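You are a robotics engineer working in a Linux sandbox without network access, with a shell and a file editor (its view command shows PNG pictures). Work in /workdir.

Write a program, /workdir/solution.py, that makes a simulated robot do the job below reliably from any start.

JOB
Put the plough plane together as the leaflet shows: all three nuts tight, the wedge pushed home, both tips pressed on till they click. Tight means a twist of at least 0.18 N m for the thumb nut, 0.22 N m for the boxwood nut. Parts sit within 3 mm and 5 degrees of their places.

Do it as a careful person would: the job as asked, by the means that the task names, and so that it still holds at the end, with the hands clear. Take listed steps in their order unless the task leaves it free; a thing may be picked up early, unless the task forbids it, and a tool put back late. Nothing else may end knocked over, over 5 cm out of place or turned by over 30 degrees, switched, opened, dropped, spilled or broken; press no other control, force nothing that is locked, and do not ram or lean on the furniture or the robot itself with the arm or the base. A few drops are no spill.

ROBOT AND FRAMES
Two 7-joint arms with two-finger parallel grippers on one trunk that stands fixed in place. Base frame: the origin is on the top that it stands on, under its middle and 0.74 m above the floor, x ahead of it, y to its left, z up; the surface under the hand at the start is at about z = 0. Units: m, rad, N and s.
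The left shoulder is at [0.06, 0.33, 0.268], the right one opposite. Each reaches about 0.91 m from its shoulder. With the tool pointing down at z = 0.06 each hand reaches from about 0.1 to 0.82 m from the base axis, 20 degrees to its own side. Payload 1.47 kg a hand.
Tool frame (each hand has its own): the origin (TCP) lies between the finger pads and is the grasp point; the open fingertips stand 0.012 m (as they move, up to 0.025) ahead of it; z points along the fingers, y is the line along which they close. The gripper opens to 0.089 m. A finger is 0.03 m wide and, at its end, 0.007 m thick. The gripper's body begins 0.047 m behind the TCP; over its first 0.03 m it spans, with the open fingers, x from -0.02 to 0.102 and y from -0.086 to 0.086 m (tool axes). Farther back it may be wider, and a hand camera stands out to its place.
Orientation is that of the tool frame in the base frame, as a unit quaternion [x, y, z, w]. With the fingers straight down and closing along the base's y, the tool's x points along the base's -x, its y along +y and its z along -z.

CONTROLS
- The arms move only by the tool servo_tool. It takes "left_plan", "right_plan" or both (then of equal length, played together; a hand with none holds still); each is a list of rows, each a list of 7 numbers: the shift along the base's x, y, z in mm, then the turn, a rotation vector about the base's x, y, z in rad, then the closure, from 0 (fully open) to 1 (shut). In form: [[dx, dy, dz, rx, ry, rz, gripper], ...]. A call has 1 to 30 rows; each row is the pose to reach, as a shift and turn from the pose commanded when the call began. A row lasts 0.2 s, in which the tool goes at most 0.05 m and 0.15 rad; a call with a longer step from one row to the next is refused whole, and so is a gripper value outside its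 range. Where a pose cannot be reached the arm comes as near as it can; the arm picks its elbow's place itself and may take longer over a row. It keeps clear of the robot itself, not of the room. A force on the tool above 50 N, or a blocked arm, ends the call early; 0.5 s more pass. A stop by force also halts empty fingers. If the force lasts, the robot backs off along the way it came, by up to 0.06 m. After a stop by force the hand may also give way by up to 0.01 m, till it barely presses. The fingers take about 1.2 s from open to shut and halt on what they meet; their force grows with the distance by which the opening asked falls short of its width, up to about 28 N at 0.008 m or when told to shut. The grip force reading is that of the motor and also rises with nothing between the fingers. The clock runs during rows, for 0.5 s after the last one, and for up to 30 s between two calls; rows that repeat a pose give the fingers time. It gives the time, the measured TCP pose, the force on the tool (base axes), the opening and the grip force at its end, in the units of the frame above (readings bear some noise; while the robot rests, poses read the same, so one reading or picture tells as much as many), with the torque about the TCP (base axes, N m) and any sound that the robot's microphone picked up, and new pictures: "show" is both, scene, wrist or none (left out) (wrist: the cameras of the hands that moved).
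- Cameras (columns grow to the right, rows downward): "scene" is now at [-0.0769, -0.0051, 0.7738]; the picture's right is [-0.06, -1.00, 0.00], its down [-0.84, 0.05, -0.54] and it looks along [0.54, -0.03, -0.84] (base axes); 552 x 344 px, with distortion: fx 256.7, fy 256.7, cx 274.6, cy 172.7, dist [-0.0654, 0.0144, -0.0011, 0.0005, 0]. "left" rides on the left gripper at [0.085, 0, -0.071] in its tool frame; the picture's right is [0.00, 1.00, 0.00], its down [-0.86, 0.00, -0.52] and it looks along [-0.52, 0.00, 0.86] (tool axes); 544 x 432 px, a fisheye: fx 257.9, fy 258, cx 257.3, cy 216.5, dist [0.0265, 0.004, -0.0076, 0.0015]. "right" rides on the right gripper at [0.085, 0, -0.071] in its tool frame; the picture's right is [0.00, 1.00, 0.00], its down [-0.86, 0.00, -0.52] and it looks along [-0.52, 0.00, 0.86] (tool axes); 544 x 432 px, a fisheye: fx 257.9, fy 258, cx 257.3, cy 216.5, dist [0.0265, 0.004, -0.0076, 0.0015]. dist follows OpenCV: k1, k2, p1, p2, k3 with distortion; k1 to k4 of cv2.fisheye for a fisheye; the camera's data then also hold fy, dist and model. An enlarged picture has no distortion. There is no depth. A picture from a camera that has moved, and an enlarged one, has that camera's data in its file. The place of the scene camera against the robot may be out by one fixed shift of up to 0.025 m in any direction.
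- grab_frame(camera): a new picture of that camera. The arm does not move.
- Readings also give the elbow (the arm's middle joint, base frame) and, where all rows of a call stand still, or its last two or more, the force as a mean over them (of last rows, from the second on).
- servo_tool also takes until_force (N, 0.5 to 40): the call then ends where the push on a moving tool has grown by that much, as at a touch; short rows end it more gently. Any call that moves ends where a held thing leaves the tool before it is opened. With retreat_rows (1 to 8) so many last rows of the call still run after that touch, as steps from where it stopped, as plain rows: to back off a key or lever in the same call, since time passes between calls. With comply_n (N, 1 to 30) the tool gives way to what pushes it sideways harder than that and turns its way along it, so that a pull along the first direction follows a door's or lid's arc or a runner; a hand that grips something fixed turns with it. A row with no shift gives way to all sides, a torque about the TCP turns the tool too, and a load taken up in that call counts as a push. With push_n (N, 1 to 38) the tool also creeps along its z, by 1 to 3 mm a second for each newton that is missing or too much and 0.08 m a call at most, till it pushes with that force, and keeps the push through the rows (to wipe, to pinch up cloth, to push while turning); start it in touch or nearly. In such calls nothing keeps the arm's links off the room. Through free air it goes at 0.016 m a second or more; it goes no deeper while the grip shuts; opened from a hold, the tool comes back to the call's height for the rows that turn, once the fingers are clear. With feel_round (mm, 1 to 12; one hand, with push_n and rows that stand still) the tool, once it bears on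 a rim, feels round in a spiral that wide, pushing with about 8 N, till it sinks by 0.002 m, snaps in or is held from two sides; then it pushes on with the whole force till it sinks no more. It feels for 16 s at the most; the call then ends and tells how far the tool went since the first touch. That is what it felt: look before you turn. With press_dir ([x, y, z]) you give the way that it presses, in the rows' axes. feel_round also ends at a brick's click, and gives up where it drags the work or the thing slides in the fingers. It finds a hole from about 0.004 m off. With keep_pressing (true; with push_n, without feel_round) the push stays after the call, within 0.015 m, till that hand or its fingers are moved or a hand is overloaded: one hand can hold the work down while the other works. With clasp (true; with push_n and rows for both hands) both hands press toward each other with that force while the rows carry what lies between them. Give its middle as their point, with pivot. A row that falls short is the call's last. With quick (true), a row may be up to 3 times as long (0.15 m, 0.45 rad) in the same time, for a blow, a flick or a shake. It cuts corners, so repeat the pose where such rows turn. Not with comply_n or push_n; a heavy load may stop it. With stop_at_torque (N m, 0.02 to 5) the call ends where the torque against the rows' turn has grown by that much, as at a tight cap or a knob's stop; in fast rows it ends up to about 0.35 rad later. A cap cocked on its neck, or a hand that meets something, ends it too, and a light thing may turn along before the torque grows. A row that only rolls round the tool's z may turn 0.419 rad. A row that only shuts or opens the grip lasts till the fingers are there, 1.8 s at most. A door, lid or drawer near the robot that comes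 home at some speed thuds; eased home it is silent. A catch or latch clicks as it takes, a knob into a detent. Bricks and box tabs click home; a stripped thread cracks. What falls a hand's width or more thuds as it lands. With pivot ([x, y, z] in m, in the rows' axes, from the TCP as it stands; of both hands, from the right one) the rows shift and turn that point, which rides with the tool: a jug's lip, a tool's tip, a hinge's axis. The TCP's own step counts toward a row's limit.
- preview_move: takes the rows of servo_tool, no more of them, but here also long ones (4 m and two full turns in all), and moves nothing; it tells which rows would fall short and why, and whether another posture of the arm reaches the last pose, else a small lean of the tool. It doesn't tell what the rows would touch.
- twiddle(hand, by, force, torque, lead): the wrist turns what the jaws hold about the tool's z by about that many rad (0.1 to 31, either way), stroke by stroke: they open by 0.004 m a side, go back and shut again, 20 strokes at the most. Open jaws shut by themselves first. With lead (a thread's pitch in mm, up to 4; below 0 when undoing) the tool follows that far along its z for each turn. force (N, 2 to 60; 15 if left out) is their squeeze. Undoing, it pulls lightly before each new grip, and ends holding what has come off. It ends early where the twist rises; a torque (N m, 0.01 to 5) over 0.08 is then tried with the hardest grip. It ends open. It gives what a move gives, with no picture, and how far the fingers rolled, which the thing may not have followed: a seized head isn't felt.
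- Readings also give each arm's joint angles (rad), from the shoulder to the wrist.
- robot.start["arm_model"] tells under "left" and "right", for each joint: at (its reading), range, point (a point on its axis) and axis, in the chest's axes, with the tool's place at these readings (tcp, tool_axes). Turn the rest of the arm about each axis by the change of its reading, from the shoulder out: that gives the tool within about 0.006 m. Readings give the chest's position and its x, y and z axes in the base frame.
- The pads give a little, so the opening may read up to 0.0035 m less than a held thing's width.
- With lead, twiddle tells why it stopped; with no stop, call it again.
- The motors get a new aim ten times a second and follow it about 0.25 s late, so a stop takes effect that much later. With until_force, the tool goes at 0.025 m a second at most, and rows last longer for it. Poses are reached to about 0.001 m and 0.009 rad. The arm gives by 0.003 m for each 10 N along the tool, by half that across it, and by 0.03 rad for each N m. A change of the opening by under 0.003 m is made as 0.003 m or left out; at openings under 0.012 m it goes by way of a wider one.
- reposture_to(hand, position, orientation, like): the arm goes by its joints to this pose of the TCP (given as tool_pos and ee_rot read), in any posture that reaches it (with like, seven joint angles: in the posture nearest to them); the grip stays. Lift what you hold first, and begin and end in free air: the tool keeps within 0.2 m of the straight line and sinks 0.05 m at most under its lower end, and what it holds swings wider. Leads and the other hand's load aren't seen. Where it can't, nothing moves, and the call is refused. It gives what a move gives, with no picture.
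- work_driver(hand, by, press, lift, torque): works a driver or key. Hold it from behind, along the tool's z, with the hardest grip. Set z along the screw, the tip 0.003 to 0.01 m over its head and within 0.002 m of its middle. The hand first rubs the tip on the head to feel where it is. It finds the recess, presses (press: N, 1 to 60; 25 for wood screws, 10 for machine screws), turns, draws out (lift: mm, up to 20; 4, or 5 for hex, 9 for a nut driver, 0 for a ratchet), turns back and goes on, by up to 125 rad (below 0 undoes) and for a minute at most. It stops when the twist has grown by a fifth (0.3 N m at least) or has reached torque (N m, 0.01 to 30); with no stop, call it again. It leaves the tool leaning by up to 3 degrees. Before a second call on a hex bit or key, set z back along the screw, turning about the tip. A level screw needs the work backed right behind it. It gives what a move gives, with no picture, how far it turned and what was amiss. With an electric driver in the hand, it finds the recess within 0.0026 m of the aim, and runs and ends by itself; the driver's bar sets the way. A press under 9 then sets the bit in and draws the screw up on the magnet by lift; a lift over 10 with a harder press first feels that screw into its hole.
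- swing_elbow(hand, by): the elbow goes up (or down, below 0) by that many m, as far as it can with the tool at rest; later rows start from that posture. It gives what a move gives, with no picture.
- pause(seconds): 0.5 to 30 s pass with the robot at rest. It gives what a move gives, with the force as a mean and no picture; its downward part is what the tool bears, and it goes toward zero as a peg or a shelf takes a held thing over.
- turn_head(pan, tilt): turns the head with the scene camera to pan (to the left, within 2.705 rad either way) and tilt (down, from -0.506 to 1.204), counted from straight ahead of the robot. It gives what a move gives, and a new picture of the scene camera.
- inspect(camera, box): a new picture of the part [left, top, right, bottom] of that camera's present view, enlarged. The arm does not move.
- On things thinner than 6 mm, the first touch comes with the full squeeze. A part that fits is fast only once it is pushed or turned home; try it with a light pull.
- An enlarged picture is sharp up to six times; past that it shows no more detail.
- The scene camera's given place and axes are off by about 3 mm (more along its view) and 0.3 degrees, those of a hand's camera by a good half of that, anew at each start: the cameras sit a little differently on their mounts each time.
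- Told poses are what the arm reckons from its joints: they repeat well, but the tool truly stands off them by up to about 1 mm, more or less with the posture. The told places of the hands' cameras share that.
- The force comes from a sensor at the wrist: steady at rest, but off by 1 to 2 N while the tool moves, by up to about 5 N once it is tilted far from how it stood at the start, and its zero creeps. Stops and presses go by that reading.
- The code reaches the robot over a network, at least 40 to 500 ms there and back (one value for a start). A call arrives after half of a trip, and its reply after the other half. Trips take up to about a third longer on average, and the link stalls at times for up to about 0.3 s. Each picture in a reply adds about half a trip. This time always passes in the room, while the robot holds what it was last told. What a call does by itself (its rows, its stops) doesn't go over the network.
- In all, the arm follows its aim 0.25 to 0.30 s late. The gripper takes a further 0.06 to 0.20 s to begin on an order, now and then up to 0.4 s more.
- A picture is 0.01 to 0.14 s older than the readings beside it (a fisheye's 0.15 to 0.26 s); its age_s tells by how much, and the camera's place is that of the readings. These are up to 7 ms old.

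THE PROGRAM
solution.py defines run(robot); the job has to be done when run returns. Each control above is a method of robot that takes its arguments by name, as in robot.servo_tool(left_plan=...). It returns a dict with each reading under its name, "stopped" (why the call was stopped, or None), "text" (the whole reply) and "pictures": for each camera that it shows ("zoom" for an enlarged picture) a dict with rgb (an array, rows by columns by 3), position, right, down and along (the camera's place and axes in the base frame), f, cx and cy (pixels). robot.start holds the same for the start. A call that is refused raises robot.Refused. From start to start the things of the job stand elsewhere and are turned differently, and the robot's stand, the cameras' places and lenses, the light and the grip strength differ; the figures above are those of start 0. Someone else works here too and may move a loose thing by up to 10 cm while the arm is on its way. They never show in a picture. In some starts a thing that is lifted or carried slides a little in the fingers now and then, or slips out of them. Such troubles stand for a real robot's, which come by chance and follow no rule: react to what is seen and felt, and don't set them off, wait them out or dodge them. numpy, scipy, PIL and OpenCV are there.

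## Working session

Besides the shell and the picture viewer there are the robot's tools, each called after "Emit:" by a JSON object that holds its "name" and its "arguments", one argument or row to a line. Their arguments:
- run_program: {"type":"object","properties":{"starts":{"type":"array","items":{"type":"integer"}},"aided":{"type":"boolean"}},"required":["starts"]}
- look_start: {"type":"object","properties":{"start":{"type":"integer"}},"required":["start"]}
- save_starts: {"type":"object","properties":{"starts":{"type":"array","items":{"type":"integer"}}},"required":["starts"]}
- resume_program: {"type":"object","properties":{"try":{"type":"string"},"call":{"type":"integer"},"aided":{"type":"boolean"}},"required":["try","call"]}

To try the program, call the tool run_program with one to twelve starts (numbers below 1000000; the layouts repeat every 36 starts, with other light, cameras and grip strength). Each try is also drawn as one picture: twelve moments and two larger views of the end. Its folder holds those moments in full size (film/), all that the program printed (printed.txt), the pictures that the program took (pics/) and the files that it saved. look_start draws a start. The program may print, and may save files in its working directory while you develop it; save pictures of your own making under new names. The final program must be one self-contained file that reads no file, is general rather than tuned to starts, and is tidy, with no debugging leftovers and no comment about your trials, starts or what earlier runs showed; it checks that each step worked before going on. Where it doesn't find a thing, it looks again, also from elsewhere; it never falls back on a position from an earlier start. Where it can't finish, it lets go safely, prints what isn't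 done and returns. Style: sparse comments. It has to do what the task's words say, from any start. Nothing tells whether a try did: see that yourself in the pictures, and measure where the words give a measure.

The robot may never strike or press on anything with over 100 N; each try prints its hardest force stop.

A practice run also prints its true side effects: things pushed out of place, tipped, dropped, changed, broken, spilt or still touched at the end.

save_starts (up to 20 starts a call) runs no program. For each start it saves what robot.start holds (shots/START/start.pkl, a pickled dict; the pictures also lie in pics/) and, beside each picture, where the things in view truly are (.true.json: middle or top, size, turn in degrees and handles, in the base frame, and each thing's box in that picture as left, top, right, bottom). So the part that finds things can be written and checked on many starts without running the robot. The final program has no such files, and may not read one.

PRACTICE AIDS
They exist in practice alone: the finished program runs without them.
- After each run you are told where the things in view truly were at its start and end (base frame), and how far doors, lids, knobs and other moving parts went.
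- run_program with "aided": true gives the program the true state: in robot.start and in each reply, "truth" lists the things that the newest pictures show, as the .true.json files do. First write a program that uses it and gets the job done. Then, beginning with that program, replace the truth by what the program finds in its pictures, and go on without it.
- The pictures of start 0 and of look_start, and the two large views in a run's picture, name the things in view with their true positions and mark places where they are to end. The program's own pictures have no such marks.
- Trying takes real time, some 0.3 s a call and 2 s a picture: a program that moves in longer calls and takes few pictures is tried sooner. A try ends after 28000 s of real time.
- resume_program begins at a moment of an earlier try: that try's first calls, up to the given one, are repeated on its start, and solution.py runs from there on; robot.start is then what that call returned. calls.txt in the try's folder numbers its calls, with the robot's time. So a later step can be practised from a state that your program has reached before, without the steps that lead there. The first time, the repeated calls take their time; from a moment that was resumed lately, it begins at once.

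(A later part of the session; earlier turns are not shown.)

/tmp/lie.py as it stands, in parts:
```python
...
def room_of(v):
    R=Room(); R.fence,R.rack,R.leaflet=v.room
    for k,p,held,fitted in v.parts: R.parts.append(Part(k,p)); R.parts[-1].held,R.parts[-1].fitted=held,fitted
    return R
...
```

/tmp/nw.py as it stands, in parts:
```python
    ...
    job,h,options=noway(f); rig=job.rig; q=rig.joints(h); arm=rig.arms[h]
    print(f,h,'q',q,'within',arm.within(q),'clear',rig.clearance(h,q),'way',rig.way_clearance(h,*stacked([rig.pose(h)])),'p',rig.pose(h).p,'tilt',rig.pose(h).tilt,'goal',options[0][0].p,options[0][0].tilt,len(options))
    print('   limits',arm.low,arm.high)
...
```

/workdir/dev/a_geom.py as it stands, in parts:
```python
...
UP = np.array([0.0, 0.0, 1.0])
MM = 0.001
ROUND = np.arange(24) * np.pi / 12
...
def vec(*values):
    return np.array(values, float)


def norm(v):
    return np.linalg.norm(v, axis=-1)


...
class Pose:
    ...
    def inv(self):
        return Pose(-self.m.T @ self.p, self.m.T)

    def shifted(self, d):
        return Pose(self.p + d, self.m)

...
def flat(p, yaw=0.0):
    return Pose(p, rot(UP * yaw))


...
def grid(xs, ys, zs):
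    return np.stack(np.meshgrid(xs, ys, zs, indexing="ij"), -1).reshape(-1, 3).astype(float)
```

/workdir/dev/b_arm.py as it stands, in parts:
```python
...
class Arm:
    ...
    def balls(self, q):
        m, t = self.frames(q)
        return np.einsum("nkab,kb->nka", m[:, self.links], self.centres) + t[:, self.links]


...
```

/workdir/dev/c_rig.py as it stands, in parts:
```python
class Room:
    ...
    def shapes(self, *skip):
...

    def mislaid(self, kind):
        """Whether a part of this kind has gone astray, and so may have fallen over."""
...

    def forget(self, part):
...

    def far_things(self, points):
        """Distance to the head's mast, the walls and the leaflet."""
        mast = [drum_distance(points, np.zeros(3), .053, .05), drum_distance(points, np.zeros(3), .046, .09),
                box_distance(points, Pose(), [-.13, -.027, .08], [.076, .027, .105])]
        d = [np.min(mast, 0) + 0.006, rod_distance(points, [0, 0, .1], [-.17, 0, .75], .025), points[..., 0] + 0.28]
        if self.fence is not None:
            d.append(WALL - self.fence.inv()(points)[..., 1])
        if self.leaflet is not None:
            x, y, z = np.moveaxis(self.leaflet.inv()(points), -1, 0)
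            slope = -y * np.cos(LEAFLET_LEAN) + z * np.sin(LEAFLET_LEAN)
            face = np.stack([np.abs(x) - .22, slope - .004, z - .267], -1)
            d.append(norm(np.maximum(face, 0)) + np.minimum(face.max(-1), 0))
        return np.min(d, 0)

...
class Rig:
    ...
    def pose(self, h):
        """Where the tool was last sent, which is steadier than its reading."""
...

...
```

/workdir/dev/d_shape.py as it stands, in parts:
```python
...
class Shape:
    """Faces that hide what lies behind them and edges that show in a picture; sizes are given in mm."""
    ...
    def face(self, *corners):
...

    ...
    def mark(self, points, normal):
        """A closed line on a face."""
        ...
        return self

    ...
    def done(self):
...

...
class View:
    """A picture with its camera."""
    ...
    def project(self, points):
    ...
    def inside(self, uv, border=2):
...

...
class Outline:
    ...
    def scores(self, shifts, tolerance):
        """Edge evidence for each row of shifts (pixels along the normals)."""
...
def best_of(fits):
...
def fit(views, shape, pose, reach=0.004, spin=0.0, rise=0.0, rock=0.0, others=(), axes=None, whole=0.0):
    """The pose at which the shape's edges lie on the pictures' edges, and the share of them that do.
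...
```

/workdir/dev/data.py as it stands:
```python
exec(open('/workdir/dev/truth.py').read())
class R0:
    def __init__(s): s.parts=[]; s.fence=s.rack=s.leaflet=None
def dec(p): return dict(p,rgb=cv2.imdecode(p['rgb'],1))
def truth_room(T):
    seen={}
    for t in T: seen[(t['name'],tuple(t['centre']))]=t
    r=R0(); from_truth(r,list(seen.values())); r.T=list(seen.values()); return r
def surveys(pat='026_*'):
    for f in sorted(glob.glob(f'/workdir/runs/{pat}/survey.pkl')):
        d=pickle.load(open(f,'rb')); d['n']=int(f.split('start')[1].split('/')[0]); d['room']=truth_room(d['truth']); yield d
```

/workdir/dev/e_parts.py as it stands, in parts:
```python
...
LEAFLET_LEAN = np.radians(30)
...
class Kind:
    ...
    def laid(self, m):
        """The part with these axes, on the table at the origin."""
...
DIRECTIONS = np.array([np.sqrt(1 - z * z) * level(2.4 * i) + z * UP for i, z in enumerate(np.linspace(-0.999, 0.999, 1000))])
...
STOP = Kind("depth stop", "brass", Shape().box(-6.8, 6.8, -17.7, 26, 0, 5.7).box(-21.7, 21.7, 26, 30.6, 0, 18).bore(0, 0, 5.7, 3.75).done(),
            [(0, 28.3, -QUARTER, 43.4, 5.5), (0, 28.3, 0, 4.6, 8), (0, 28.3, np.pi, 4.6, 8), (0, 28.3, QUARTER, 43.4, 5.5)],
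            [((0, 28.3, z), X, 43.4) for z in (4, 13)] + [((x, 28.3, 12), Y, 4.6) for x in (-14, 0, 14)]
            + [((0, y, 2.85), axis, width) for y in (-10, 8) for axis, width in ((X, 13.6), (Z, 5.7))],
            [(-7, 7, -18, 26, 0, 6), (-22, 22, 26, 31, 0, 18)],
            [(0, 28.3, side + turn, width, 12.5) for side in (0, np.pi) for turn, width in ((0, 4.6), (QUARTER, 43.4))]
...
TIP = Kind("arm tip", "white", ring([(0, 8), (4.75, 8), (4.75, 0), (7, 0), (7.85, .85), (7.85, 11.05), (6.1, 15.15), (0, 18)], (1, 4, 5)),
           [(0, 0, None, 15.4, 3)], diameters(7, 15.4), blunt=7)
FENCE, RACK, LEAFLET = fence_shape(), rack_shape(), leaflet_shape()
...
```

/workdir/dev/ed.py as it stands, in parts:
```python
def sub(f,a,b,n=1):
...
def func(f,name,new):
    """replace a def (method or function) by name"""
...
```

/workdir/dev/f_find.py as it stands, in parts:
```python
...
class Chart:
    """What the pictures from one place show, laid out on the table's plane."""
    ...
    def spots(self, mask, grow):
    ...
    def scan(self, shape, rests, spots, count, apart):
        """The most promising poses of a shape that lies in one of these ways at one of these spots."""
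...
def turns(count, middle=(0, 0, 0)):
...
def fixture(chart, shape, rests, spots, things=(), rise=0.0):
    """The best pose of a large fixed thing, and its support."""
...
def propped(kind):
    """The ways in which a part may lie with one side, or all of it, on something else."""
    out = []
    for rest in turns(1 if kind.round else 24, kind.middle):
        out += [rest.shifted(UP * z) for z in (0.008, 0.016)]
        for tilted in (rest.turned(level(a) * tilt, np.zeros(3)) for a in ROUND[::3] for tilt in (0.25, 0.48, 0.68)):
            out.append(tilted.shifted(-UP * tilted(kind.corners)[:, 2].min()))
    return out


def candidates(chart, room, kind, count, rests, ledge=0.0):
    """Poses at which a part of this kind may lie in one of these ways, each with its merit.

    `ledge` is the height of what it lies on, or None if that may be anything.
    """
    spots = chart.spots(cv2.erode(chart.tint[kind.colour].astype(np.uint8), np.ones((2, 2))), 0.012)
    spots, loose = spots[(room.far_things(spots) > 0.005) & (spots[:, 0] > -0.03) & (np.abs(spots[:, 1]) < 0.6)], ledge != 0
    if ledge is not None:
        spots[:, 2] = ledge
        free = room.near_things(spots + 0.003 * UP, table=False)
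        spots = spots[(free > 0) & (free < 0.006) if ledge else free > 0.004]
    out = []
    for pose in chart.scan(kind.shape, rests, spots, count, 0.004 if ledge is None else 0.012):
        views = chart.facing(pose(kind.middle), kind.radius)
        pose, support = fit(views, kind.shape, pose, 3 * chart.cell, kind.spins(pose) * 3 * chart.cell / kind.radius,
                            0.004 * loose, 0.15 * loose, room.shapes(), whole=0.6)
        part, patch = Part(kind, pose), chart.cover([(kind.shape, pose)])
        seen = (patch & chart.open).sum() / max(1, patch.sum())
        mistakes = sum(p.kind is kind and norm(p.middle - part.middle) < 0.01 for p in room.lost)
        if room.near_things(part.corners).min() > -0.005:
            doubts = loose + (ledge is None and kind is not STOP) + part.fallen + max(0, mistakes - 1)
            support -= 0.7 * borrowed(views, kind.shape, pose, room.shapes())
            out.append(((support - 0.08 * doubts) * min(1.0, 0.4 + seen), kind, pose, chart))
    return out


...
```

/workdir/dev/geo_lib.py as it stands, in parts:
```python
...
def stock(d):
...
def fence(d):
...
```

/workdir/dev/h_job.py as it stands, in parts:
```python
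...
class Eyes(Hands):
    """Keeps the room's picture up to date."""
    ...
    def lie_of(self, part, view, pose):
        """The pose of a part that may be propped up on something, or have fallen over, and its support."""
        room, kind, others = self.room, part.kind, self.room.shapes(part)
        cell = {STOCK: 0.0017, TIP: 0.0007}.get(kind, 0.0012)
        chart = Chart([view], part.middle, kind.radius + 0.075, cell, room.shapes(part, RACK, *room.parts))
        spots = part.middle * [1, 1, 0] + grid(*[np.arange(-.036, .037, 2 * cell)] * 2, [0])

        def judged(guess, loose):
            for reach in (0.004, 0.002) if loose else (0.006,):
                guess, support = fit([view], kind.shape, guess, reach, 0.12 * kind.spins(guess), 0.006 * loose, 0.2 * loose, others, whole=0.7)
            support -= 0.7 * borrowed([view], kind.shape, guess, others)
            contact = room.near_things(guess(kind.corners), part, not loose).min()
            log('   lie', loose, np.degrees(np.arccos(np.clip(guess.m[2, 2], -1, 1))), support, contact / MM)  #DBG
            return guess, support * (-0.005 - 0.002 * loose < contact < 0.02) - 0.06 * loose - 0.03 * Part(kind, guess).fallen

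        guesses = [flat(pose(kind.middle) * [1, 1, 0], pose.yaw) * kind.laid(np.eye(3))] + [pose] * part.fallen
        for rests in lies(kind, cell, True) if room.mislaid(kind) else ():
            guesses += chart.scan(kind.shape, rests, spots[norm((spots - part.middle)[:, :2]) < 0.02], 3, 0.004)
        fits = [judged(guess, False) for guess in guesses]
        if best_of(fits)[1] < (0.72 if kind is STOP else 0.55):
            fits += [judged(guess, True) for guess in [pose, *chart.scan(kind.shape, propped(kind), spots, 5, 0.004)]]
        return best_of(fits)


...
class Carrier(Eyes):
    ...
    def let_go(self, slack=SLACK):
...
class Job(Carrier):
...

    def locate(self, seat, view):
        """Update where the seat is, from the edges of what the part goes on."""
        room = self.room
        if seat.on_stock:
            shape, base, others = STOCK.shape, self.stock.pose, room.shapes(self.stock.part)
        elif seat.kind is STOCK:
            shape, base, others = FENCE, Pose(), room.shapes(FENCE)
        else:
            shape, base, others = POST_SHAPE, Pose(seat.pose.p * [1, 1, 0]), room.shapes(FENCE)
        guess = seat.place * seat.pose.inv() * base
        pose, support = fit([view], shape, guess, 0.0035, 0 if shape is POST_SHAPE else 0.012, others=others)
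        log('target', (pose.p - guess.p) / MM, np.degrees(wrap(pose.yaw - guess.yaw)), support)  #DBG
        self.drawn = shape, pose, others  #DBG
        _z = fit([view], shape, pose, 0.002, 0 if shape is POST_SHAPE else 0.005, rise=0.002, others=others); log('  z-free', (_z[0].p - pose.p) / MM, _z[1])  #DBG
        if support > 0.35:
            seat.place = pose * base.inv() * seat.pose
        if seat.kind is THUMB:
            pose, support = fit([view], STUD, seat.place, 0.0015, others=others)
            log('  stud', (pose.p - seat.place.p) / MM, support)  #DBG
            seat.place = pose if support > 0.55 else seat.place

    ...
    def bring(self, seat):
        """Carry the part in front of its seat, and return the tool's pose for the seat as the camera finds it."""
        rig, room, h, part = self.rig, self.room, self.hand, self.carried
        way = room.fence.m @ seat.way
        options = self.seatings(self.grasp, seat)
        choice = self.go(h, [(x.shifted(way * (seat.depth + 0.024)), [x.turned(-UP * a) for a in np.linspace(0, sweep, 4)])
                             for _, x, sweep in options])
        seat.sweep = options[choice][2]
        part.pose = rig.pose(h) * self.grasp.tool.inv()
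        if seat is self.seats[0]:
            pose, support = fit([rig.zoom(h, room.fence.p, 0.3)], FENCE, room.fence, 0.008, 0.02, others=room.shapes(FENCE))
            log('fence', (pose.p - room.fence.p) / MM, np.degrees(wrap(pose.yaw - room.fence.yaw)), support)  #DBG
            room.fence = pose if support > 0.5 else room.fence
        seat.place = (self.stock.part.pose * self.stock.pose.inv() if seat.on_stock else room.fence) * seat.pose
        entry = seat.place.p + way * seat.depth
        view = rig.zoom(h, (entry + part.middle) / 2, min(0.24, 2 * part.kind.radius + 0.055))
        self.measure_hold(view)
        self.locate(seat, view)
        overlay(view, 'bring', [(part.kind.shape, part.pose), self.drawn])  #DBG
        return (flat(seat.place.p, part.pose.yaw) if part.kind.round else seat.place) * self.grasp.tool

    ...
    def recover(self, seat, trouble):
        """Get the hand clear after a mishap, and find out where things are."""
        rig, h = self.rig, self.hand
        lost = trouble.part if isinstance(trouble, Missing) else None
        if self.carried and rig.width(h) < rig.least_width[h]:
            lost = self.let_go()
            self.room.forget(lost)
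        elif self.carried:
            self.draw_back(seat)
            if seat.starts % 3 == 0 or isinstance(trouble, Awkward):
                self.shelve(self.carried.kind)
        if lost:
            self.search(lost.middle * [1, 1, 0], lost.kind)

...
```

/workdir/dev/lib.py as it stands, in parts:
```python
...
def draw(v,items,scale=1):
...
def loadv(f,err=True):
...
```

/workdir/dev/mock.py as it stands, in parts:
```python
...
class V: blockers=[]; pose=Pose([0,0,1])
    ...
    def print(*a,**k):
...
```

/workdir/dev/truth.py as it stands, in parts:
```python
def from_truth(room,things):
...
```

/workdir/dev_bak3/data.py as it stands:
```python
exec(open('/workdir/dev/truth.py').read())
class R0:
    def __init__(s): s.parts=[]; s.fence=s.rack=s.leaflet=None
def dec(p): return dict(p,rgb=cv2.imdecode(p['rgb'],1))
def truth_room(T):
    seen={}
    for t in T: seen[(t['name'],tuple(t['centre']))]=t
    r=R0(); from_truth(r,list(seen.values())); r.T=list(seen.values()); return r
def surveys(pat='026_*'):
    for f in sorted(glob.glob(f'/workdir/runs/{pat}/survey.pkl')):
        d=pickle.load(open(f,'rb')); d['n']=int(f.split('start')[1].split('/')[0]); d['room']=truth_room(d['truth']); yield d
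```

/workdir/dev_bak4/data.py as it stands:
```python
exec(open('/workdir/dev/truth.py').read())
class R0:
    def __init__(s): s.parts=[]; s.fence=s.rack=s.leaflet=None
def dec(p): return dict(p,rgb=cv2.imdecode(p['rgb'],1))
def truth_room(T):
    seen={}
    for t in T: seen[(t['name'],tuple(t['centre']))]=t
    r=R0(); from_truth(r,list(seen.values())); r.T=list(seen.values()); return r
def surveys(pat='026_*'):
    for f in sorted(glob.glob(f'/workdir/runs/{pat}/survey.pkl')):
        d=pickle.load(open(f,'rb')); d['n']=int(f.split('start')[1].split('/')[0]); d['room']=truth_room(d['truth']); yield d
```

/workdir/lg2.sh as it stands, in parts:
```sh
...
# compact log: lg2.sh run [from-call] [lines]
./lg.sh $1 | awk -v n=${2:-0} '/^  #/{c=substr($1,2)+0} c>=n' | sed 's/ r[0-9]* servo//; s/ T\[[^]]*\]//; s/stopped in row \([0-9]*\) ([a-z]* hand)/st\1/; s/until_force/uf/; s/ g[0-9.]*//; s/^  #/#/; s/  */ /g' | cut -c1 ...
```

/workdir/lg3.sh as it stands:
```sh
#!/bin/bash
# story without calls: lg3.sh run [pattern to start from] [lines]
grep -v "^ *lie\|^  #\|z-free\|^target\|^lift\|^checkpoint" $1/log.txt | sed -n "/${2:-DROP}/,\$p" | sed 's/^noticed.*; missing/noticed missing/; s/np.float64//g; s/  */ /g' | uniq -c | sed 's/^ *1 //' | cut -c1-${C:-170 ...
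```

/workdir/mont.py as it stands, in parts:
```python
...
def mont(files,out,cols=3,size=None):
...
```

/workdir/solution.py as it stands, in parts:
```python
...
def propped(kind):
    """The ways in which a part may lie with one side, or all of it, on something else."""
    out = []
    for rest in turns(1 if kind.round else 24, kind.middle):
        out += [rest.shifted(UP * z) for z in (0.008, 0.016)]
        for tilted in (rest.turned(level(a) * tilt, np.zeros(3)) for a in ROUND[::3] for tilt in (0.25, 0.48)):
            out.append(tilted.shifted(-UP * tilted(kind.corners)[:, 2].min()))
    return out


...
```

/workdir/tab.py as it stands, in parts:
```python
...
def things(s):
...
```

```bash
cd /workdir && sed -i 's/arm.within(q)/arm.leeway(q)/' /tmp/nw.py && python3 /tmp/nw.py runs/041_start185/noway126.pkl | tail -5; ./lg3.sh runs/041_start181 "DROP at .* 0.06 -0.00" 24; grep -n "" runs/041_start181/log.txt | sed -n '/DROP at .* 0.06 -0.00/,$p' | grep "  #" | sed 's/ r[0-9]* servo//; s/ T\[[^]]*\]//' | cut -c1-150 | head -20
```

```text
    0.05 3 [ 0.3  -0.12  0.09] (array([ 0.82,  1.18,  0.35,  0.74,  0.02,  2.09, -2.71]), np.float64(0.08151163769660585))
    0.14 7 [ 0.3  -0.12  0.17] (array([ 0.76,  1.04,  0.37,  0.79,  0.13,  2.15, -2.57]), np.float64(0.08151163769660585))
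    0.22 11 [ 0.3  -0.12  0.25] (array([ 0.71,  0.96,  0.39,  0.72,  0.24,  2.24, -2.4 ]), np.float64(0.0638616557552456))
    0.3 15 [ 0.3  -0.12  0.33] (array([ 0.61,  0.77,  0.4 ,  0.85,  0.44,  2.17, -2.16]), np.float64(0.0638616557552456))
   plan [True, True, True] 1.9975659847259521
DROP at [0.56 0.04 0.18] fence frame [ 0.06 -0.00 0.18]
 TRUTH new brass washer [560.00 36.00 101.00] yaw -5.0 tilt 31
FAILED the part slipped out of the fingers ['slide_on:1954', '_bring:2335', 'bring:1871', 'go:1470', 'travel:1039', '_follow:2326', 'grip:866', 'servo:841', 'check_hold:8
      4 noticed missing ['brass washer']
noticed missing []
== pick brass washer [ 1.16 -0.33 0.01] []
FAILED the brass washer lies where no hand can get at it ['pick:1819', 'lose:1580']
      3 noticed missing ['brass washer']
noticed missing []
== pick brass washer [ 1.16 -0.36 0.01] []
FAILED the brass washer lies where no hand can get at it ['pick:1819', 'lose:1580']
      3 noticed missing ['brass washer']
noticed missing []
== pick brass washer [ 1.16 -0.33 0.01] []
FAILED the brass washer lies where no hand can get at it ['pick:1819', 'lose:1580']
      3 noticed missing ['brass washer']
noticed missing []
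== pick brass washer [ 0.16 -0.67 0.02] []
look brass washer [ 8.73 -5.68 -17.90] -7.18 0.08 tilt 0.0 [brass truth-seen [271.46 709.29 80.00] tilt 0]
FAILED the brass washer is not where it was ['pick:1820', 'take:1644', 'close_look:1592', 'lose:1580']
      4 noticed missing ['brass washer']
noticed missing []
== pick brass washer [ 1.16 -0.34 0.01] []
FAILED the brass washer lies where no hand can get at it ['pick:1819', 'lose:1580']
265:  #172 t448.5 right_plan=1 p[0.5595,0.0342,0.1791] F[0.1,-0.4,0.1] w0.0475 g0.1
266:  #173 t450.1 right_plan=1 p[0.5602,0.0345,0.179] F[0.5,0.0,-0.2] w0.0 g22.4
268:  #174 t451.8 right_plan=1 p[0.5601,0.0345,0.179] F[0.4,-0.2,-0.2] w0.0432 g0.0
269:  #175 t453.3 right_plan=3 p[0.5614,0.035,0.1996] F[-0.5,0.2,-0.2] w0.0432 g0.1
271:  #180 t466.8 right_plan=17 p[0.3312,-0.5182,0.4382] F[-0.3,-0.2,0.0] w0.0432 g0.1
273:  #189 t478.7 right_plan=16 p[0.541,-0.033,0.1995] F[0.7,-0.1,0.1] w0.0432 g0.0
275:  #194 t490.4 right_plan=11 p[0.1692,-0.0019,0.2005] F[-0.4,0.1,-0.4] w0.0432 g0.1
277:  #199 t500.1 right_plan=16 p[0.3316,-0.517,0.4386] F[-0.1,0.1,0.1] w0.0432 g0.2
281:  #214 t510.2 right_plan=1 p[0.3314,-0.5165,0.4384] F[-0.3,0.2,0.1] w0.0432 g0.0
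283:  #223 t521.8 right_plan=16 p[0.5404,-0.0321,0.1998] F[0.5,-0.5,0.1] w0.0432 g0.2
285:  #228 t530.5 right_plan=11 p[0.1697,-0.0014,0.1997] F[-0.1,0.5,-0.3] w0.0432 g0.1
287:  #233 t538.9 right_plan=16 p[0.3307,-0.5175,0.4383] F[-0.4,0.4,-0.2] w0.0432 g0.0
291:  #248 t549.5 right_plan=1 p[0.3308,-0.5175,0.4384] F[-0.4,0.4,-0.1] w0.0432 g0.0
293:  #257 t563.7 right_plan=16 p[0.5402,-0.032,0.1999] F[0.5,-0.7,0.5] w0.0432 g0.1
295:  #262 t575.9 right_plan=11 p[0.1695,-0.0009,0.1999] F[-0.4,-0.1,0.0] w0.0432 g0.0
297:  #267 t587.0 right_plan=16 p[0.3309,-0.5173,0.4378] F[-0.2,0.0,-0.2] w0.0432 g0.2
301:  #282 t597.8 right_plan=1 p[0.3309,-0.517,0.4378] F[-0.4,-0.3,0.1] w0.0432 g0.2
303:  #291 t610.1 right_plan=16 p[0.5408,-0.0317,0.1999] F[0.4,-0.5,0.8] w0.0432 g0.0
305:  #296 t618.4 right_plan=11 p[0.1693,-0.0008,0.2002] F[-0.3,0.3,0.0] w0.0432 g0.1
307:  #301 t627.4 right_plan=16 p[0.3312,-0.5172,0.4382] F[-0.1,0.1,0.0] w0.0432 g0.0
```

```bash
cd /workdir && python3 - <<'E'
import glob,pickle,re,numpy as np,json,sys
sys.path.insert(0,'.')
exec(open('dev/lib.py').read()); exec(open('dev/truth.py').read())
print(open('dev/truth.py').read())
exec(open('tab.py').read().split("if __name__")[0].split('\nfor ')[0])
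class R0:
    def __init__(s): s.parts=[]; s.fence=s.rack=s.leaflet=None
for f in sorted(glob.glob('runs/04[01]_*/ck1.pkl')+glob.glob('runs/03[5-9]_*/ck1.pkl')):
    n=int(f.split('start')[1].split('/')[0])%36; d=pickle.load(open(f,'rb')); r=R0(); from_truth(r,things(n))
    if d['room'][2] is None or r.leaflet is None: print(n,'none'); continue
    L=Pose(*d['room'][2]); print(n,*[r.leaflet.inv()(L([x,0,0]))/MM-[x/MM,0,0] for x in(-.2,.2)])
E
```

```text
def from_truth(room,things):
    names={'spacer collar':COLLAR,'plough stock':STOCK,'depth stop':STOP,'thumb nut':THUMB,'brass washer':WASHER,'boxwood nut':NUT,'wedge':WEDGE,'arm tip':TIP}
    for t in things:
        yaw=np.radians(t['yaw']); c=vec(*t['centre'])
        if t['name']=='plough fence':
            room.fence=flat([c[0],c[1],0],yaw)*Pose([0,-0.021,0]); room.rack=room.fence*Pose([0.195,-0.07,0])
        elif t['name']=='leaflet': room.leaflet=flat([c[0],c[1],0],yaw)*Pose([0,-0.0965,0])
        elif t['name'] in names:
            k=names[t['name']]; p=flat(c,yaw+np.pi*(k is WEDGE))*Pose(-k.middle)
            if p.p[2]<0.002: p.p[2]=0
            room.parts.append(Part(k,p))

0 [ 0.04  2.75 -0.  ] [ 0.04  0.64 -0.  ]
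3 [-10.37   9.47  -0.  ] [-10.37  10.65  -0.  ]
5 [ 1.81  1.97 -0.  ] [ 1.81  0.59 -0.  ]
6 [-10.04  -0.13  -0.  ] [-10.05  -2.05  -0.  ]
11 [1.07 5.35 0.  ] [1.04 0.53 0.  ]
14 [-4.61  3.2  -0.  ] [-4.64 -1.31 -0.  ]
18 [-11.43   8.2   -0.  ] [-11.43  10.68  -0.  ]
22 [ 5.67  0.95 -0.  ] [ 5.66  2.86 -0.  ]
0 [-1.54  0.94 -0.  ] [-1.54  0.3  -0.  ]
1 [-0.34  1.94 -0.  ] [-0.34  1.78 -0.  ]
3 [-10.49   5.68  -0.  ] [-10.5    6.59  -0.  ]
5 [-11.7    6.38  -0.  ] [-11.7    7.51  -0.  ]
6 [-3.34  0.32  0.  ] [-3.35  3.69  0.  ]
7 [-2.43  0.18  0.  ] [-2.47  5.81  0.  ]
```

```bash
cd /workdir && cat > /tmp/lf.py <<'E'
PIECES=('a_geom','b_arm','d_shape','e_parts','c_rig','f_find','g_plan','h_job')
exec(open('/workdir/dev/lib.py').read()); exec(open('/workdir/dev/data.py').read())
IM=[]
for d in surveys():
    if d['n'] not in (37,45,65,38): continue
    r=d['room']; tag,cam,st,pics=d['sets'][-1]; V=[View(dec(p)) for p in pics]
    po,s=fit(V,FENCE,r.fence,0.03,0.02,rise=0.01)
    for v in V: v.pose=v.pose.shifted(r.fence.p-po.p)
    v=min(V,key=lambda v:norm(v.project(r.leaflet([0,.03,.05]))-vec(*v.rgb.shape[1::-1])/2))
    IM.append(draw(v,[(LEAFLET,r.leaflet)]))
mont(IM,'/tmp/m.jpg',2,640)
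E
python3 /tmp/lf.py
```

```text
(no output)
```

View /tmp/m.jpg

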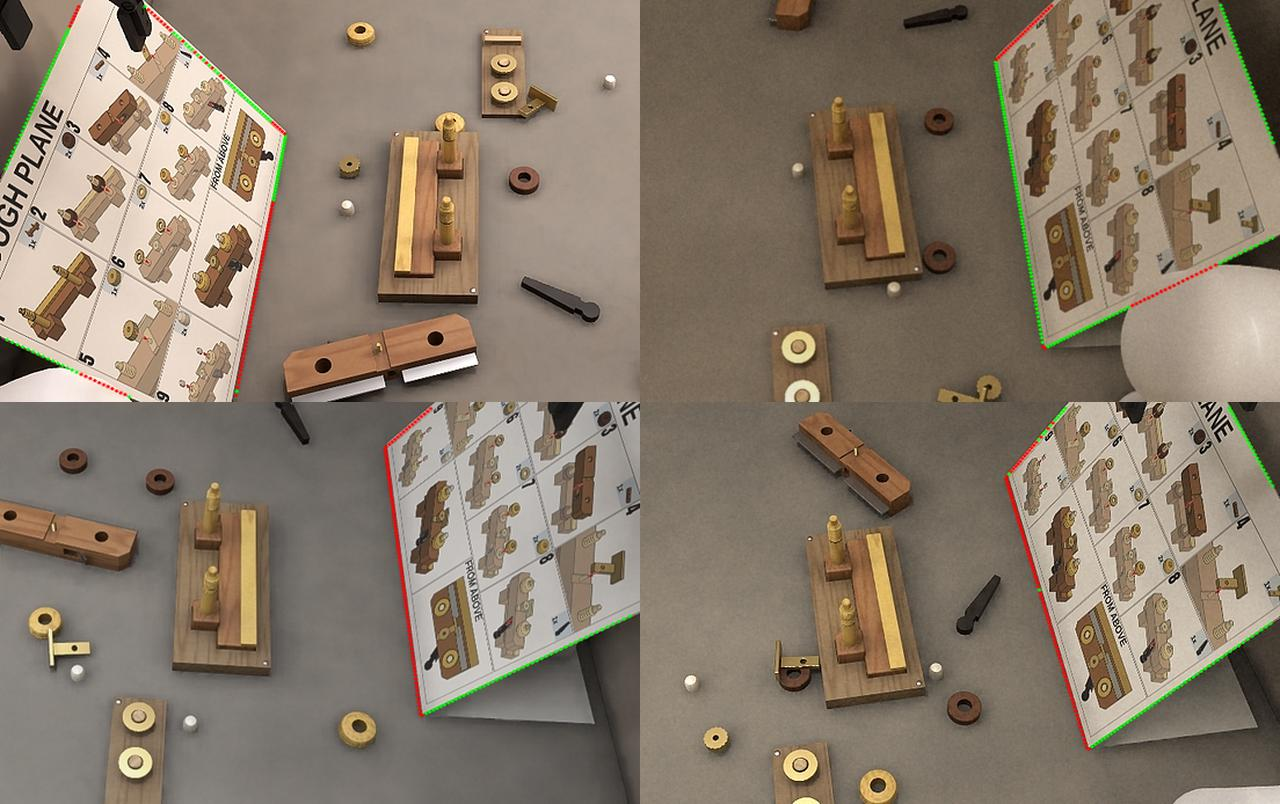

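```bash
cd /workdir && cat > /tmp/lf2.py <<'E'
PIECES=('a_geom','b_arm','d_shape','e_parts','c_rig','f_find','g_plan','h_job')
exec(open('/workdir/dev/lib.py').read()); exec(open('/workdir/dev/data.py').read())
up=vec(0,np.sin(LEAFLET_LEAN),np.cos(LEAFLET_LEAN)); L=265/np.cos(LEAFLET_LEAN)
for d in surveys():
    if d['n'] not in (37,45,65,38,44): continue
    r=d['room']; tag,cam,st,pics=d['sets'][-1]; V=[View(dec(p)) for p in pics]
    po,s=fit(V,FENCE,r.fence,0.03,0.02,rise=0.01)
    for v in V: v.pose=v.pose.shifted(r.fence.p-po.p)
    P,s=fit(V,LEAFLET,r.leaflet,.003,.01,rise=.003)
    t=np.arange(-6,22,1.0); out=[]
    for name,pts in (('bottom',lambda u,k:np.outer(u*300-150,X)+up*k),('left',lambda u,k:np.outer(u*150+30,up)+X*(-210+k)),('right',lambda u,k:np.outer(u*150+30,up)+X*(210-k)),('top',lambda u,k:np.outer(u*300-150,X)+up*(L-k))):
        prof=[]
        for k in t:
            w=P(pts(np.linspace(0,1,200),k)*MM); vals=[]
            for v in V:
                uv=v.project(w); ok=v.inside(uv)
                if ok.any(): vals+=list(cv2.remap(v.rgb.mean(2).astype(np.float32),uv[ok][None].astype(np.float32),None,cv2.INTER_CUBIC)[0])
            prof.append(np.median(vals) if vals else 0)
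        print(d['n'],name,' '.join(f'{x:3.0f}' for x in prof))
print('       ',' '.join(f'{x:3.0f}' for x in t))
E
python3 /tmp/lf2.py
```

```text
37 bottom 101 101  98  86  74  88 139 195 216 211 207 204 189 169 175 200 213 214 210 208 208 209 210 211 212 212 213 213
37 left 229 230 230 229 228 227 209 237 232 216 216 216 215 220 225 182 169 168 163 156 166 187 160 156 169 211 214 212
37 right 239 230 232 238 241 226 197 199 228 242 237 232 232 233 233 233 233 233 233 232 232 233 234 230 208 197 172 173
37 top 107 107 106 106  99 104 137 199 201 192 193 193 202 196 197 198 198 200 202 201 205 204 203 205 206 209 207 207
38 bottom  75  74  72  70  68  70  84 107 127 140 143 141 137 130 124 124 131 138 140 140 139 139 139 140 141 141 142 142
38 left  71  69  72  89 121 150 160 160 157 155 156 155 150 141 136 137 149 152 150 150 149 150 143 138 148 150 143 124
38 right  73  71  70  67  70 100 141 154 159 157 156 157 158 158 149 139 146 155 157 157 155 155 156 156 156 156 155 155
38 top  34  33  33  33  34  32  33  62 106 132 134 132 132 134 133 133 134 134 133 136 136 136 136 135 136 136 137 137
44 bottom  94  92  88  82  81  99 138 176 191 191 189 187 177 166 170 184 193 194 192 192 192 194 195 196 197 197 198 199
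44 left  51  51  51  49  44  58 122 194 210 202 199 200 200 202 204 189 165 170 149 145 145 163 146 143 146 175 199 199
44 right 228 225 219 219 222 221 209 195 196 211 221 221 219 218 218 219 218 218 218 218 218 218 218 218 204 197 188 166
44 top 110 110 112 113 111 112 140 185 188 183 182 182 181 179 178 177 176 176 175 174 175 176 176 176 175 179 176 178
45 bottom  87  85  84  79  72  83 125 166 177 170 170 171 158 143 150 169 175 172 172 173 173 174 175 176 176 177 177 178
45 left  86  85  81  77  80 107 149 180 186 180 175 176 178 176 169 154 156 169 177 175 174 174 175 175 170 176 176 176
45 right  81  80  78  73  73  89 119 165 197 202 197 196 196 199 200 182 165 176 195 199 197 196 196 196 196 196 196 196
45 top   0   0   0   0   0   0   0   0   0   0   0   0   0   0   0   0   0   0   0   0   0   0   0  83 154 178 133  56
65 bottom  89  89  86  75  66  85 137 178 184 175 176 174 157 139 150 173 179 175 174 175 176 176 177 177 178 178 180 180
65 left 183 178 182 189 190 170 145 147 168 158 151 173 166 163 172 163 175 167 155 145 147 142 143 143 140 141 166 176
65 right  89  87  87  83  78  85 112 177 209 199 193 193 192 196 203 179 153 171 199 197 193 192 192 193 192 192 191 191
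65 top  53  52  52  52  44  63 117 165 158 155 154 154 156 146 146 147 148 151 150 150 150 148 147 148 149 148 147 148
         -6  -5  -4  -3  -2  -1   0   1   2   3   4   5   6   7   8   9  10  11  12  13  14  15  16  17  18  19  20  21
```

```bash
cd /workdir && python3 - <<'E'
exec(open('/workdir/dev/ed.py').read())
func('e_parts','leaflet_shape','''
def leaflet_shape():
    s, slope = Shape(), vec(0, np.sin(LEAFLET_LEAN), np.cos(LEAFLET_LEAN))
    sheet, border = ([vec(x, 0, 0) + up * slope for x, up in ((-half, low), (half, low), (half, high), (-half, high))]
                     for half, low, high in ((210, 0, 306), (200.5, 7.3, 265)))
    s.face(*sheet)
    return s.mark(sheet, np.cross([1, 0, 0], slope)).mark(border, np.cross([1, 0, 0], slope)).done()
''')
E
cat > /tmp/lf3.py <<'E'
PIECES=('a_geom','b_arm','d_shape','e_parts','c_rig','f_find','g_plan','h_job')
exec(open('/workdir/dev/lib.py').read()); exec(open('/workdir/dev/data.py').read())
for d in surveys():
    r=d['room']; tag,cam,st,pics=d['sets'][-1]; V=[View(dec(p)) for p in pics]
    po,s=fit(V,FENCE,r.fence,0.03,0.02,rise=0.01)
    for v in V: v.pose=v.pose.shifted(r.fence.p-po.p)
    class Rb: pass
    rb=Rb(); rb.start={**d['start'],**st}; job=Eyes(rb); room=job.room; room.fence=r.fence
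    chart = Chart(V, room.fence([0, 0.25, 0]), 0.75, 0.004, room.shapes(), job.rig.balls())
    rests = [flat([0, 0, 0], room.fence.yaw + a) for a in np.arange(-0.3, 0.31, 0.02)]
    L, s = fixture(chart, LEAFLET, rests, room.fence(grid(np.arange(-.3, .3, .008), np.arange(.12, .32, .008), [0])))
    print(d['n'],round(s,2),*[r.leaflet.inv()(L([x,0,0]))/MM-[x/MM,0,0] for x in(-.2,.2)])
E
python3 /tmp/lf3.py
```

```text
37 0.71 [-1.09 -1.06  0.  ] [-1.11 -4.69  0.  ]
38 0.58 [-8.02  3.12 -0.  ] [-8.03  0.06 -0.  ]
44 0.77 [-1.81 -3.16  0.  ] [-1.81 -3.05  0.  ]
45 0.87 [ 1.54 -3.55  0.  ] [ 1.54 -3.12  0.  ]
46 0.75 [ 2.63 -5.02  0.  ] [ 2.6  -0.83  0.  ]
49 0.77 [ 1.09 -3.07  0.  ] [ 1.08 -4.45  0.  ]
53 0.79 [-1.81 -2.19  0.  ] [-1.81 -2.71  0.  ]
57 0.86 [ 0.26 -4.96 -0.  ] [ 0.23 -0.15 -0.  ]
60 0.84 [ 0.11 -3.78  0.  ] [ 0.11 -2.93  0.  ]
65 0.68 [ 0.2  -1.83  0.  ] [ 0.2  -1.66  0.  ]
71 0.81 [-1.09 -0.46  0.  ] [-1.1  -3.63  0.  ]
72 0.74 [-3.72 -1.45  0.  ] [-3.74 -5.02  0.  ]
```

```bash
cd /workdir && python3 - <<'E'
exec(open('/workdir/dev/ed.py').read())
sub('c_rig','''        """Distance to the head's mast, the walls and the leaflet."""''','''        """Distance to the head's mast, the walls and the leaflet, whose foot the fingers may come closer to."""''')
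sub('c_rig',"slope - .004, z - .267]","slope + np.interp(z, [.01, .07], [.012, -.001]), z - .267]")
sub('f_find',"spots, loose = spots[(room.far_things(spots) > 0.005) & (spots[:, 0] > -0.03) & (np.abs(spots[:, 1]) < 0.6)], ledge != 0",
"spots, loose = spots[(room.far_things(spots) > 0.008) & (spots[:, 0] > -0.03) & (norm(spots - room.fence.p) < 0.55)], ledge != 0")
sub('h_job',"""        seat.place = (self.stock.part.pose * self.stock.pose.inv() if seat.on_stock else room.fence) * seat.pose
""","""        seat.place = self.expected(seat)
""")
sub('h_job',"""    def locate(self, seat, view):""","""    def expected(self, seat):
        return (self.stock.part.pose * self.stock.pose.inv() if seat.on_stock else self.room.fence) * seat.pose

    def locate(self, seat, view):""")
sub('h_job',"""            lost = self.let_go()
            self.room.forget(lost)
""","""            lost, seat.place = self.let_go(), self.expected(seat)
            if lost.kind is seat.kind and seat.finish == self.tamp and norm((lost.pose.p - seat.place.p)[:2]) < 0.01:
                seat.part, lost.fitted = lost, True
                return
            self.room.forget(lost)
""")
E
grep -n "mast" dev/*.py | grep -v "^dev/geo\|mock" | head; sed -i 's/^        slope.*$/&/' dev/c_rig.py
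cat > /tmp/t14.py <<'E'
import sys; sys.argv=['x']
exec(open('/tmp/lie.py').read().split("ALL=")[0])
print([np.round(np.degrees(np.arccos(r.m[2,2]))) for r in TIP.falls])
E
python3 /tmp/t14.py; python3 /tmp/lie.py -a runs/041_start186 runs/041_start180 | grep "tip\|depth" | cut -c1-120
```

```text
dev/c_rig.py:24:        """Distance to the head's mast, the walls and the leaflet, whose foot the fingers may come closer to."""
dev/c_rig.py:25:        mast = [drum_distance(points, np.zeros(3), .053, .05), drum_distance(points, np.zeros(3), .046, .09),
dev/c_rig.py:27:        d = [np.min(mast, 0) + 0.006, rod_distance(points, [0, 0, .1], [-.17, 0, .75], .025), points[..., 0] + 0.28]
[np.float64(90.0), np.float64(180.0)]
041_start186/v073.pkl depth stop fit 0.76 lie 0.97 tilt 0 true 0 err 1.1 cpu 4.5 
041_start186/v082.pkl depth stop fit 0.75 lie 0.76 tilt 0 true 0 err 1.0 cpu 7.6 
041_start186/v307.pkl arm tip fit 0.99 lie 0.99 tilt 0 true 0 err 0.8 cpu 1.0 
041_start186/v323.pkl arm tip fit 0.94 lie 0.94 tilt 0 true 0 err 0.8 cpu 0.6 
041_start186/v366.pkl arm tip fit 0.02 lie 0.83 tilt 180 true 180 err 0.9 cpu 0.7 
041_start186/v368.pkl arm tip fit 0.41 lie 0.94 tilt 180 true 180 err 0.3 cpu 0.9 
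041_start186/v375.pkl arm tip fit 0.47 lie 0.90 tilt 180 true 180 err 0.4 cpu 0.6 
041_start186/v380.pkl arm tip fit 0.65 lie 0.86 tilt 180 true 180 err 4.6 cpu 0.7 BAD
041_start186/v389.pkl arm tip fit 0.52 lie 0.90 tilt 180 true 180 err 0.8 cpu 0.8 
041_start186/v391.pkl arm tip fit 0.61 lie 0.92 tilt 180 true 180 err 0.5 cpu 0.7 
041_start186/v460.pkl arm tip fit 0.51 lie 0.90 tilt 180 true 180 err 2.5 cpu 0.7 
041_start186/v462.pkl arm tip fit 0.57 lie 0.88 tilt 180 true 180 err 2.6 cpu 0.8 
041_start180/v097.pkl depth stop fit 0.83 lie 0.83 tilt 0 true 0 err 0.7 cpu 4.3 
041_start180/v149.pkl depth stop fit 0.31 lie 0.44 tilt 90 true 38 err 976.8 cpu 7.1 
041_start180/v156.pkl depth stop fit 0.16 lie 0.57 tilt 90 true 38 err 986.2 cpu 6.1 BAD
041_start180/v158.pkl depth stop fit 0.35 lie 0.59 tilt 90 true 38 err 988.8 cpu 7.0 BAD
041_start180/v206.pkl depth stop fit 0.26 lie 0.67 tilt 90 true 38 err 978.2 cpu 9.6 BAD
041_start180/v208.pkl depth stop fit 0.44 lie 0.64 tilt 90 true 38 err 962.7 cpu 8.8 BAD
041_start180/v210.pkl depth stop fit 0.38 lie 0.63 tilt 90 true 38 err 956.1 cpu 7.8 BAD
041_start180/v257.pkl depth stop fit 0.31 lie 0.48 tilt 90 true 38 err 983.2 cpu 9.9 BAD
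041_start180/v259.pkl depth stop fit 0.46 lie 0.44 tilt 90 true 38 err 978.3 cpu 9.7 
041_start180/v307.pkl depth stop fit 0.18 lie 0.40 tilt 90 true 38 err 17.5 cpu 11.4 
041_start180/v350.pkl depth stop fit 0.33 lie 0.69 tilt 90 true 38 err 978.3 cpu 8.3 BAD
041_start180/v352.pkl depth stop fit 0.43 lie 0.46 tilt 90 true 38 err 978.0 cpu 8.2 BAD
041_start180/v354.pkl depth stop fit 0.27 lie 0.44 tilt 90 true 38 err 966.1 cpu 11.9 
041_start180/v403.pkl depth stop fit 0.34 lie 0.54 tilt 90 true 38 err 14.8 cpu 11.2 BAD
041_start180/v406.pkl depth stop fit 0.29 lie 0.38 tilt 90 true 38 err 20.0 cpu 11.9 
041_start180/v449.pkl depth stop fit 0.12 lie 0.36 tilt 90 true 38 err 1010.3 cpu 10.0 
041_start180/v459.pkl depth stop fit 0.23 lie 0.30 tilt 90 true 38 err 1110.2 cpu 10.5 
041_start180/v467.pkl depth stop fit 0.52 lie 0.50 tilt 90 true 38 err 962.2 cpu 10.8 BAD
041_start180/v469.pkl depth stop fit 0.13 lie 0.41 tilt 90 true 38 err 964.3 cpu 11.6 
```

```bash
cd /workdir && python3 - <<'E'
exec(open('/workdir/dev/ed.py').read())
sub('f_find',"for tilt in (0.25, 0.48, 0.68))","for tilt in (0.25, 0.48))")
sub('f_find','''def candidates(''','''def askew(kind):
    """A part's poses with one point on the table, turned every way."""
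    downs = [np.sin(a) * X - np.cos(a) * UP for a in ROUND[1:12]] if kind.round else DIRECTIONS[::7]
    return [turn * kind.laid(Rotation.align_vectors([-UP], [down])[0].as_matrix()) for down in downs for turn in turns(24)]


def candidates(''')
sub('h_job','''        if best_of(fits)[1] < (0.72 if kind is STOP else 0.55):
            fits += [judged(guess, True) for guess in [pose, *chart.scan(kind.shape, propped(kind), spots, 5, 0.004)]]
''','''        for rests in (propped, askew) if room.mislaid(kind) else (propped,):
            if best_of(fits)[1] < (0.72 if kind is STOP else 0.6):
                fits += [judged(guess, True) for guess in [pose, *chart.scan(kind.shape, rests(kind), spots, 5, 0.004)]]
''')
E
cat > /tmp/t15.py <<'E'
import sys; sys.argv=['x']
exec(open('/tmp/lie.py').read().split("ALL=")[0])
IM=[]
for n in (307,403,406):
    f=f'runs/041_start180/v{n}.pkl'; v=loadv(f); R=room_of(v); part=next(p for p in R.parts if p.kind is STOP); R.lost=[part]
    job=Eyes.__new__(Eyes); job.room=R; t=time.time()
    po,s=job.lie_of(part,v,part.pose); print(s,np.degrees(np.arccos(po.m[2,2])),po(STOP.middle)/MM,time.time()-t); IM.append(draw(v,[(STOP.shape,po)]))
mont(IM,'/tmp/m.jpg',3,400)
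E
python3 /tmp/t15.py
```

```text
0.3999674267100978 89.98673795305534 [596.3  244.95  24.15] 23.929476976394653
0.5361971830985915 89.98673758714955 [600.42 256.28  24.15] 19.24198341369629
0.3860839160839161 89.98673768209653 [605.41 254.87  24.15] 32.10373282432556
```

```bash
cd /workdir && cat > /tmp/t16.py <<'E'
import sys; sys.argv=['x']
exec(open('/tmp/lie.py').read().split("ALL=")[0])
IM=[]
for n in (307,403):
    f=f'runs/041_start180/v{n}.pkl'; v=loadv(f); R=room_of(v); part=next(p for p in R.parts if p.kind is STOP); R.lost=[part]
    for things in ([],R.shapes(part,RACK,*R.parts)):
        chart = Chart([v], part.middle, STOP.radius + 0.075, .0012, things)
        spots = part.middle * [1, 1, 0] + grid(*[np.arange(-.036, .037, 2 * .0012)] * 2, [0]); chart.scores=[]
        for k,g in enumerate(chart.scan(STOP.shape,askew(STOP),spots,5,.004)):
            g0=g
            for reach in (.004,.002): g,s=fit([v],STOP.shape,g,reach,.12,.006,.2,whole=.7)
            print(n,len(things),round(chart.scores[k],2),g0(STOP.middle)/MM,g0.m[2],'->',round(s,2),g(STOP.middle)/MM,g.m[2])
            if k==0: IM.append(draw(v,[(STOP.shape,g)]))
    IM.append(np.repeat((chart.edges.max(0)*255*(.4+.6*chart.open))[...,None],3,2).astype(np.uint8))
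mont(IM,'/tmp/m.jpg',3,400)
E
python3 /tmp/t16.py
```

```text
307 0 0.65 [583.83 257.57  13.8 ] [-0.22 -0.01 -0.98] -> 0.42 [580.96 255.87   8.82] [-0.36  0.01 -0.93]
307 0 0.6 [583.83 262.37  20.3 ] [ 0.15 -0.37 -0.92] -> 0.58 [584.24 258.13   7.18] [-0.01 -0.64 -0.77]
307 0 0.58 [615.03 259.97  24.08] [-0.54  0.84  0.  ] -> 0.65 [620.35 262.56  29.9 ] [-0.44  0.9   0.02]
307 0 0.58 [591.03 243.17  20.  ] [ 1.    0.09 -0.01] -> 0.44 [590.38 247.7   30.16] [1.   0.05 0.  ]
307 0 0.57 [588.63 259.97  30.73] [ 0.28 -0.87  0.41] -> 0.48 [586.99 259.51  29.29] [ 0.16 -0.8   0.57]
307 3 0.65 [583.83 257.57  13.8 ] [-0.22 -0.01 -0.98] -> 0.42 [580.96 255.87   8.82] [-0.36  0.01 -0.93]
307 3 0.61 [576.63 267.17  22.06] [ 0.49  0.82 -0.3 ] -> 0.39 [578.71 267.81  27.38] [ 0.59  0.77 -0.24]
307 3 0.6 [581.43 262.37  29.05] [-0.31 -0.68 -0.67] -> 0.49 [578.99 262.76  21.8 ] [-0.26 -0.71 -0.65]
307 3 0.59 [586.23 262.37  20.3 ] [ 0.15 -0.37 -0.92] -> 0.58 [584.24 258.13   7.18] [-0.01 -0.64 -0.77]
307 3 0.59 [567.03 252.77  25.52] [-0.03  0.98  0.17] -> 0.49 [562.24 255.84  27.69] [-0.07  0.97  0.25]
403 0 0.63 [588.57 279.23  21.86] [ 0.25  0.89 -0.39] -> 0.72 [584.33 276.94  17.4 ] [ 0.28  0.89 -0.36]
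403 0 0.63 [586.17 257.63  15.5 ] [-0.36  0.03 -0.93] -> 0.38 [585.56 257.06  16.09] [-0.36 -0.05 -0.93]
403 0 0.62 [595.77 264.83  33.28] [ 0.52 -0.79  0.33] -> 0.67 [593.47 263.88  31.01] [ 0.48 -0.8   0.36]
403 0 0.6 [588.57 264.83  21.71] [ 0.12 -0.47 -0.88] -> 0.36 [591.54 265.24  24.37] [ 0.12 -0.55 -0.83]
403 0 0.59 [583.77 281.63  22.2 ] [ 0.37  0.86 -0.35] -> 0.48 [580.08 276.65   8.26] [ 0.37  0.83 -0.41]
403 3 0.67 [578.97 267.23  21.04] [ 0.12  0.89 -0.43] -> 0.45 [586.53 269.29  29.47] [ 0.15  0.92 -0.36]
403 3 0.64 [595.77 274.43  22.2 ] [ 0.37  0.86 -0.35] -> 0.16 [592.69 269.99  19.8 ] [ 0.31  0.82 -0.48]
403 3 0.63 [595.77 264.83  33.28] [ 0.52 -0.79  0.33] -> 0.67 [593.47 263.88  31.01] [ 0.48 -0.8   0.36]
403 3 0.63 [578.97 274.43  30.98] [ 0.77 -0.41 -0.48] -> 0.58 [580.   272.4   33.55] [ 0.81 -0.41 -0.41]
403 3 0.62 [600.57 272.03  22.2 ] [ 0.37  0.86 -0.35] -> 0.29 [599.42 270.82  18.59] [ 0.31  0.89 -0.34]
```

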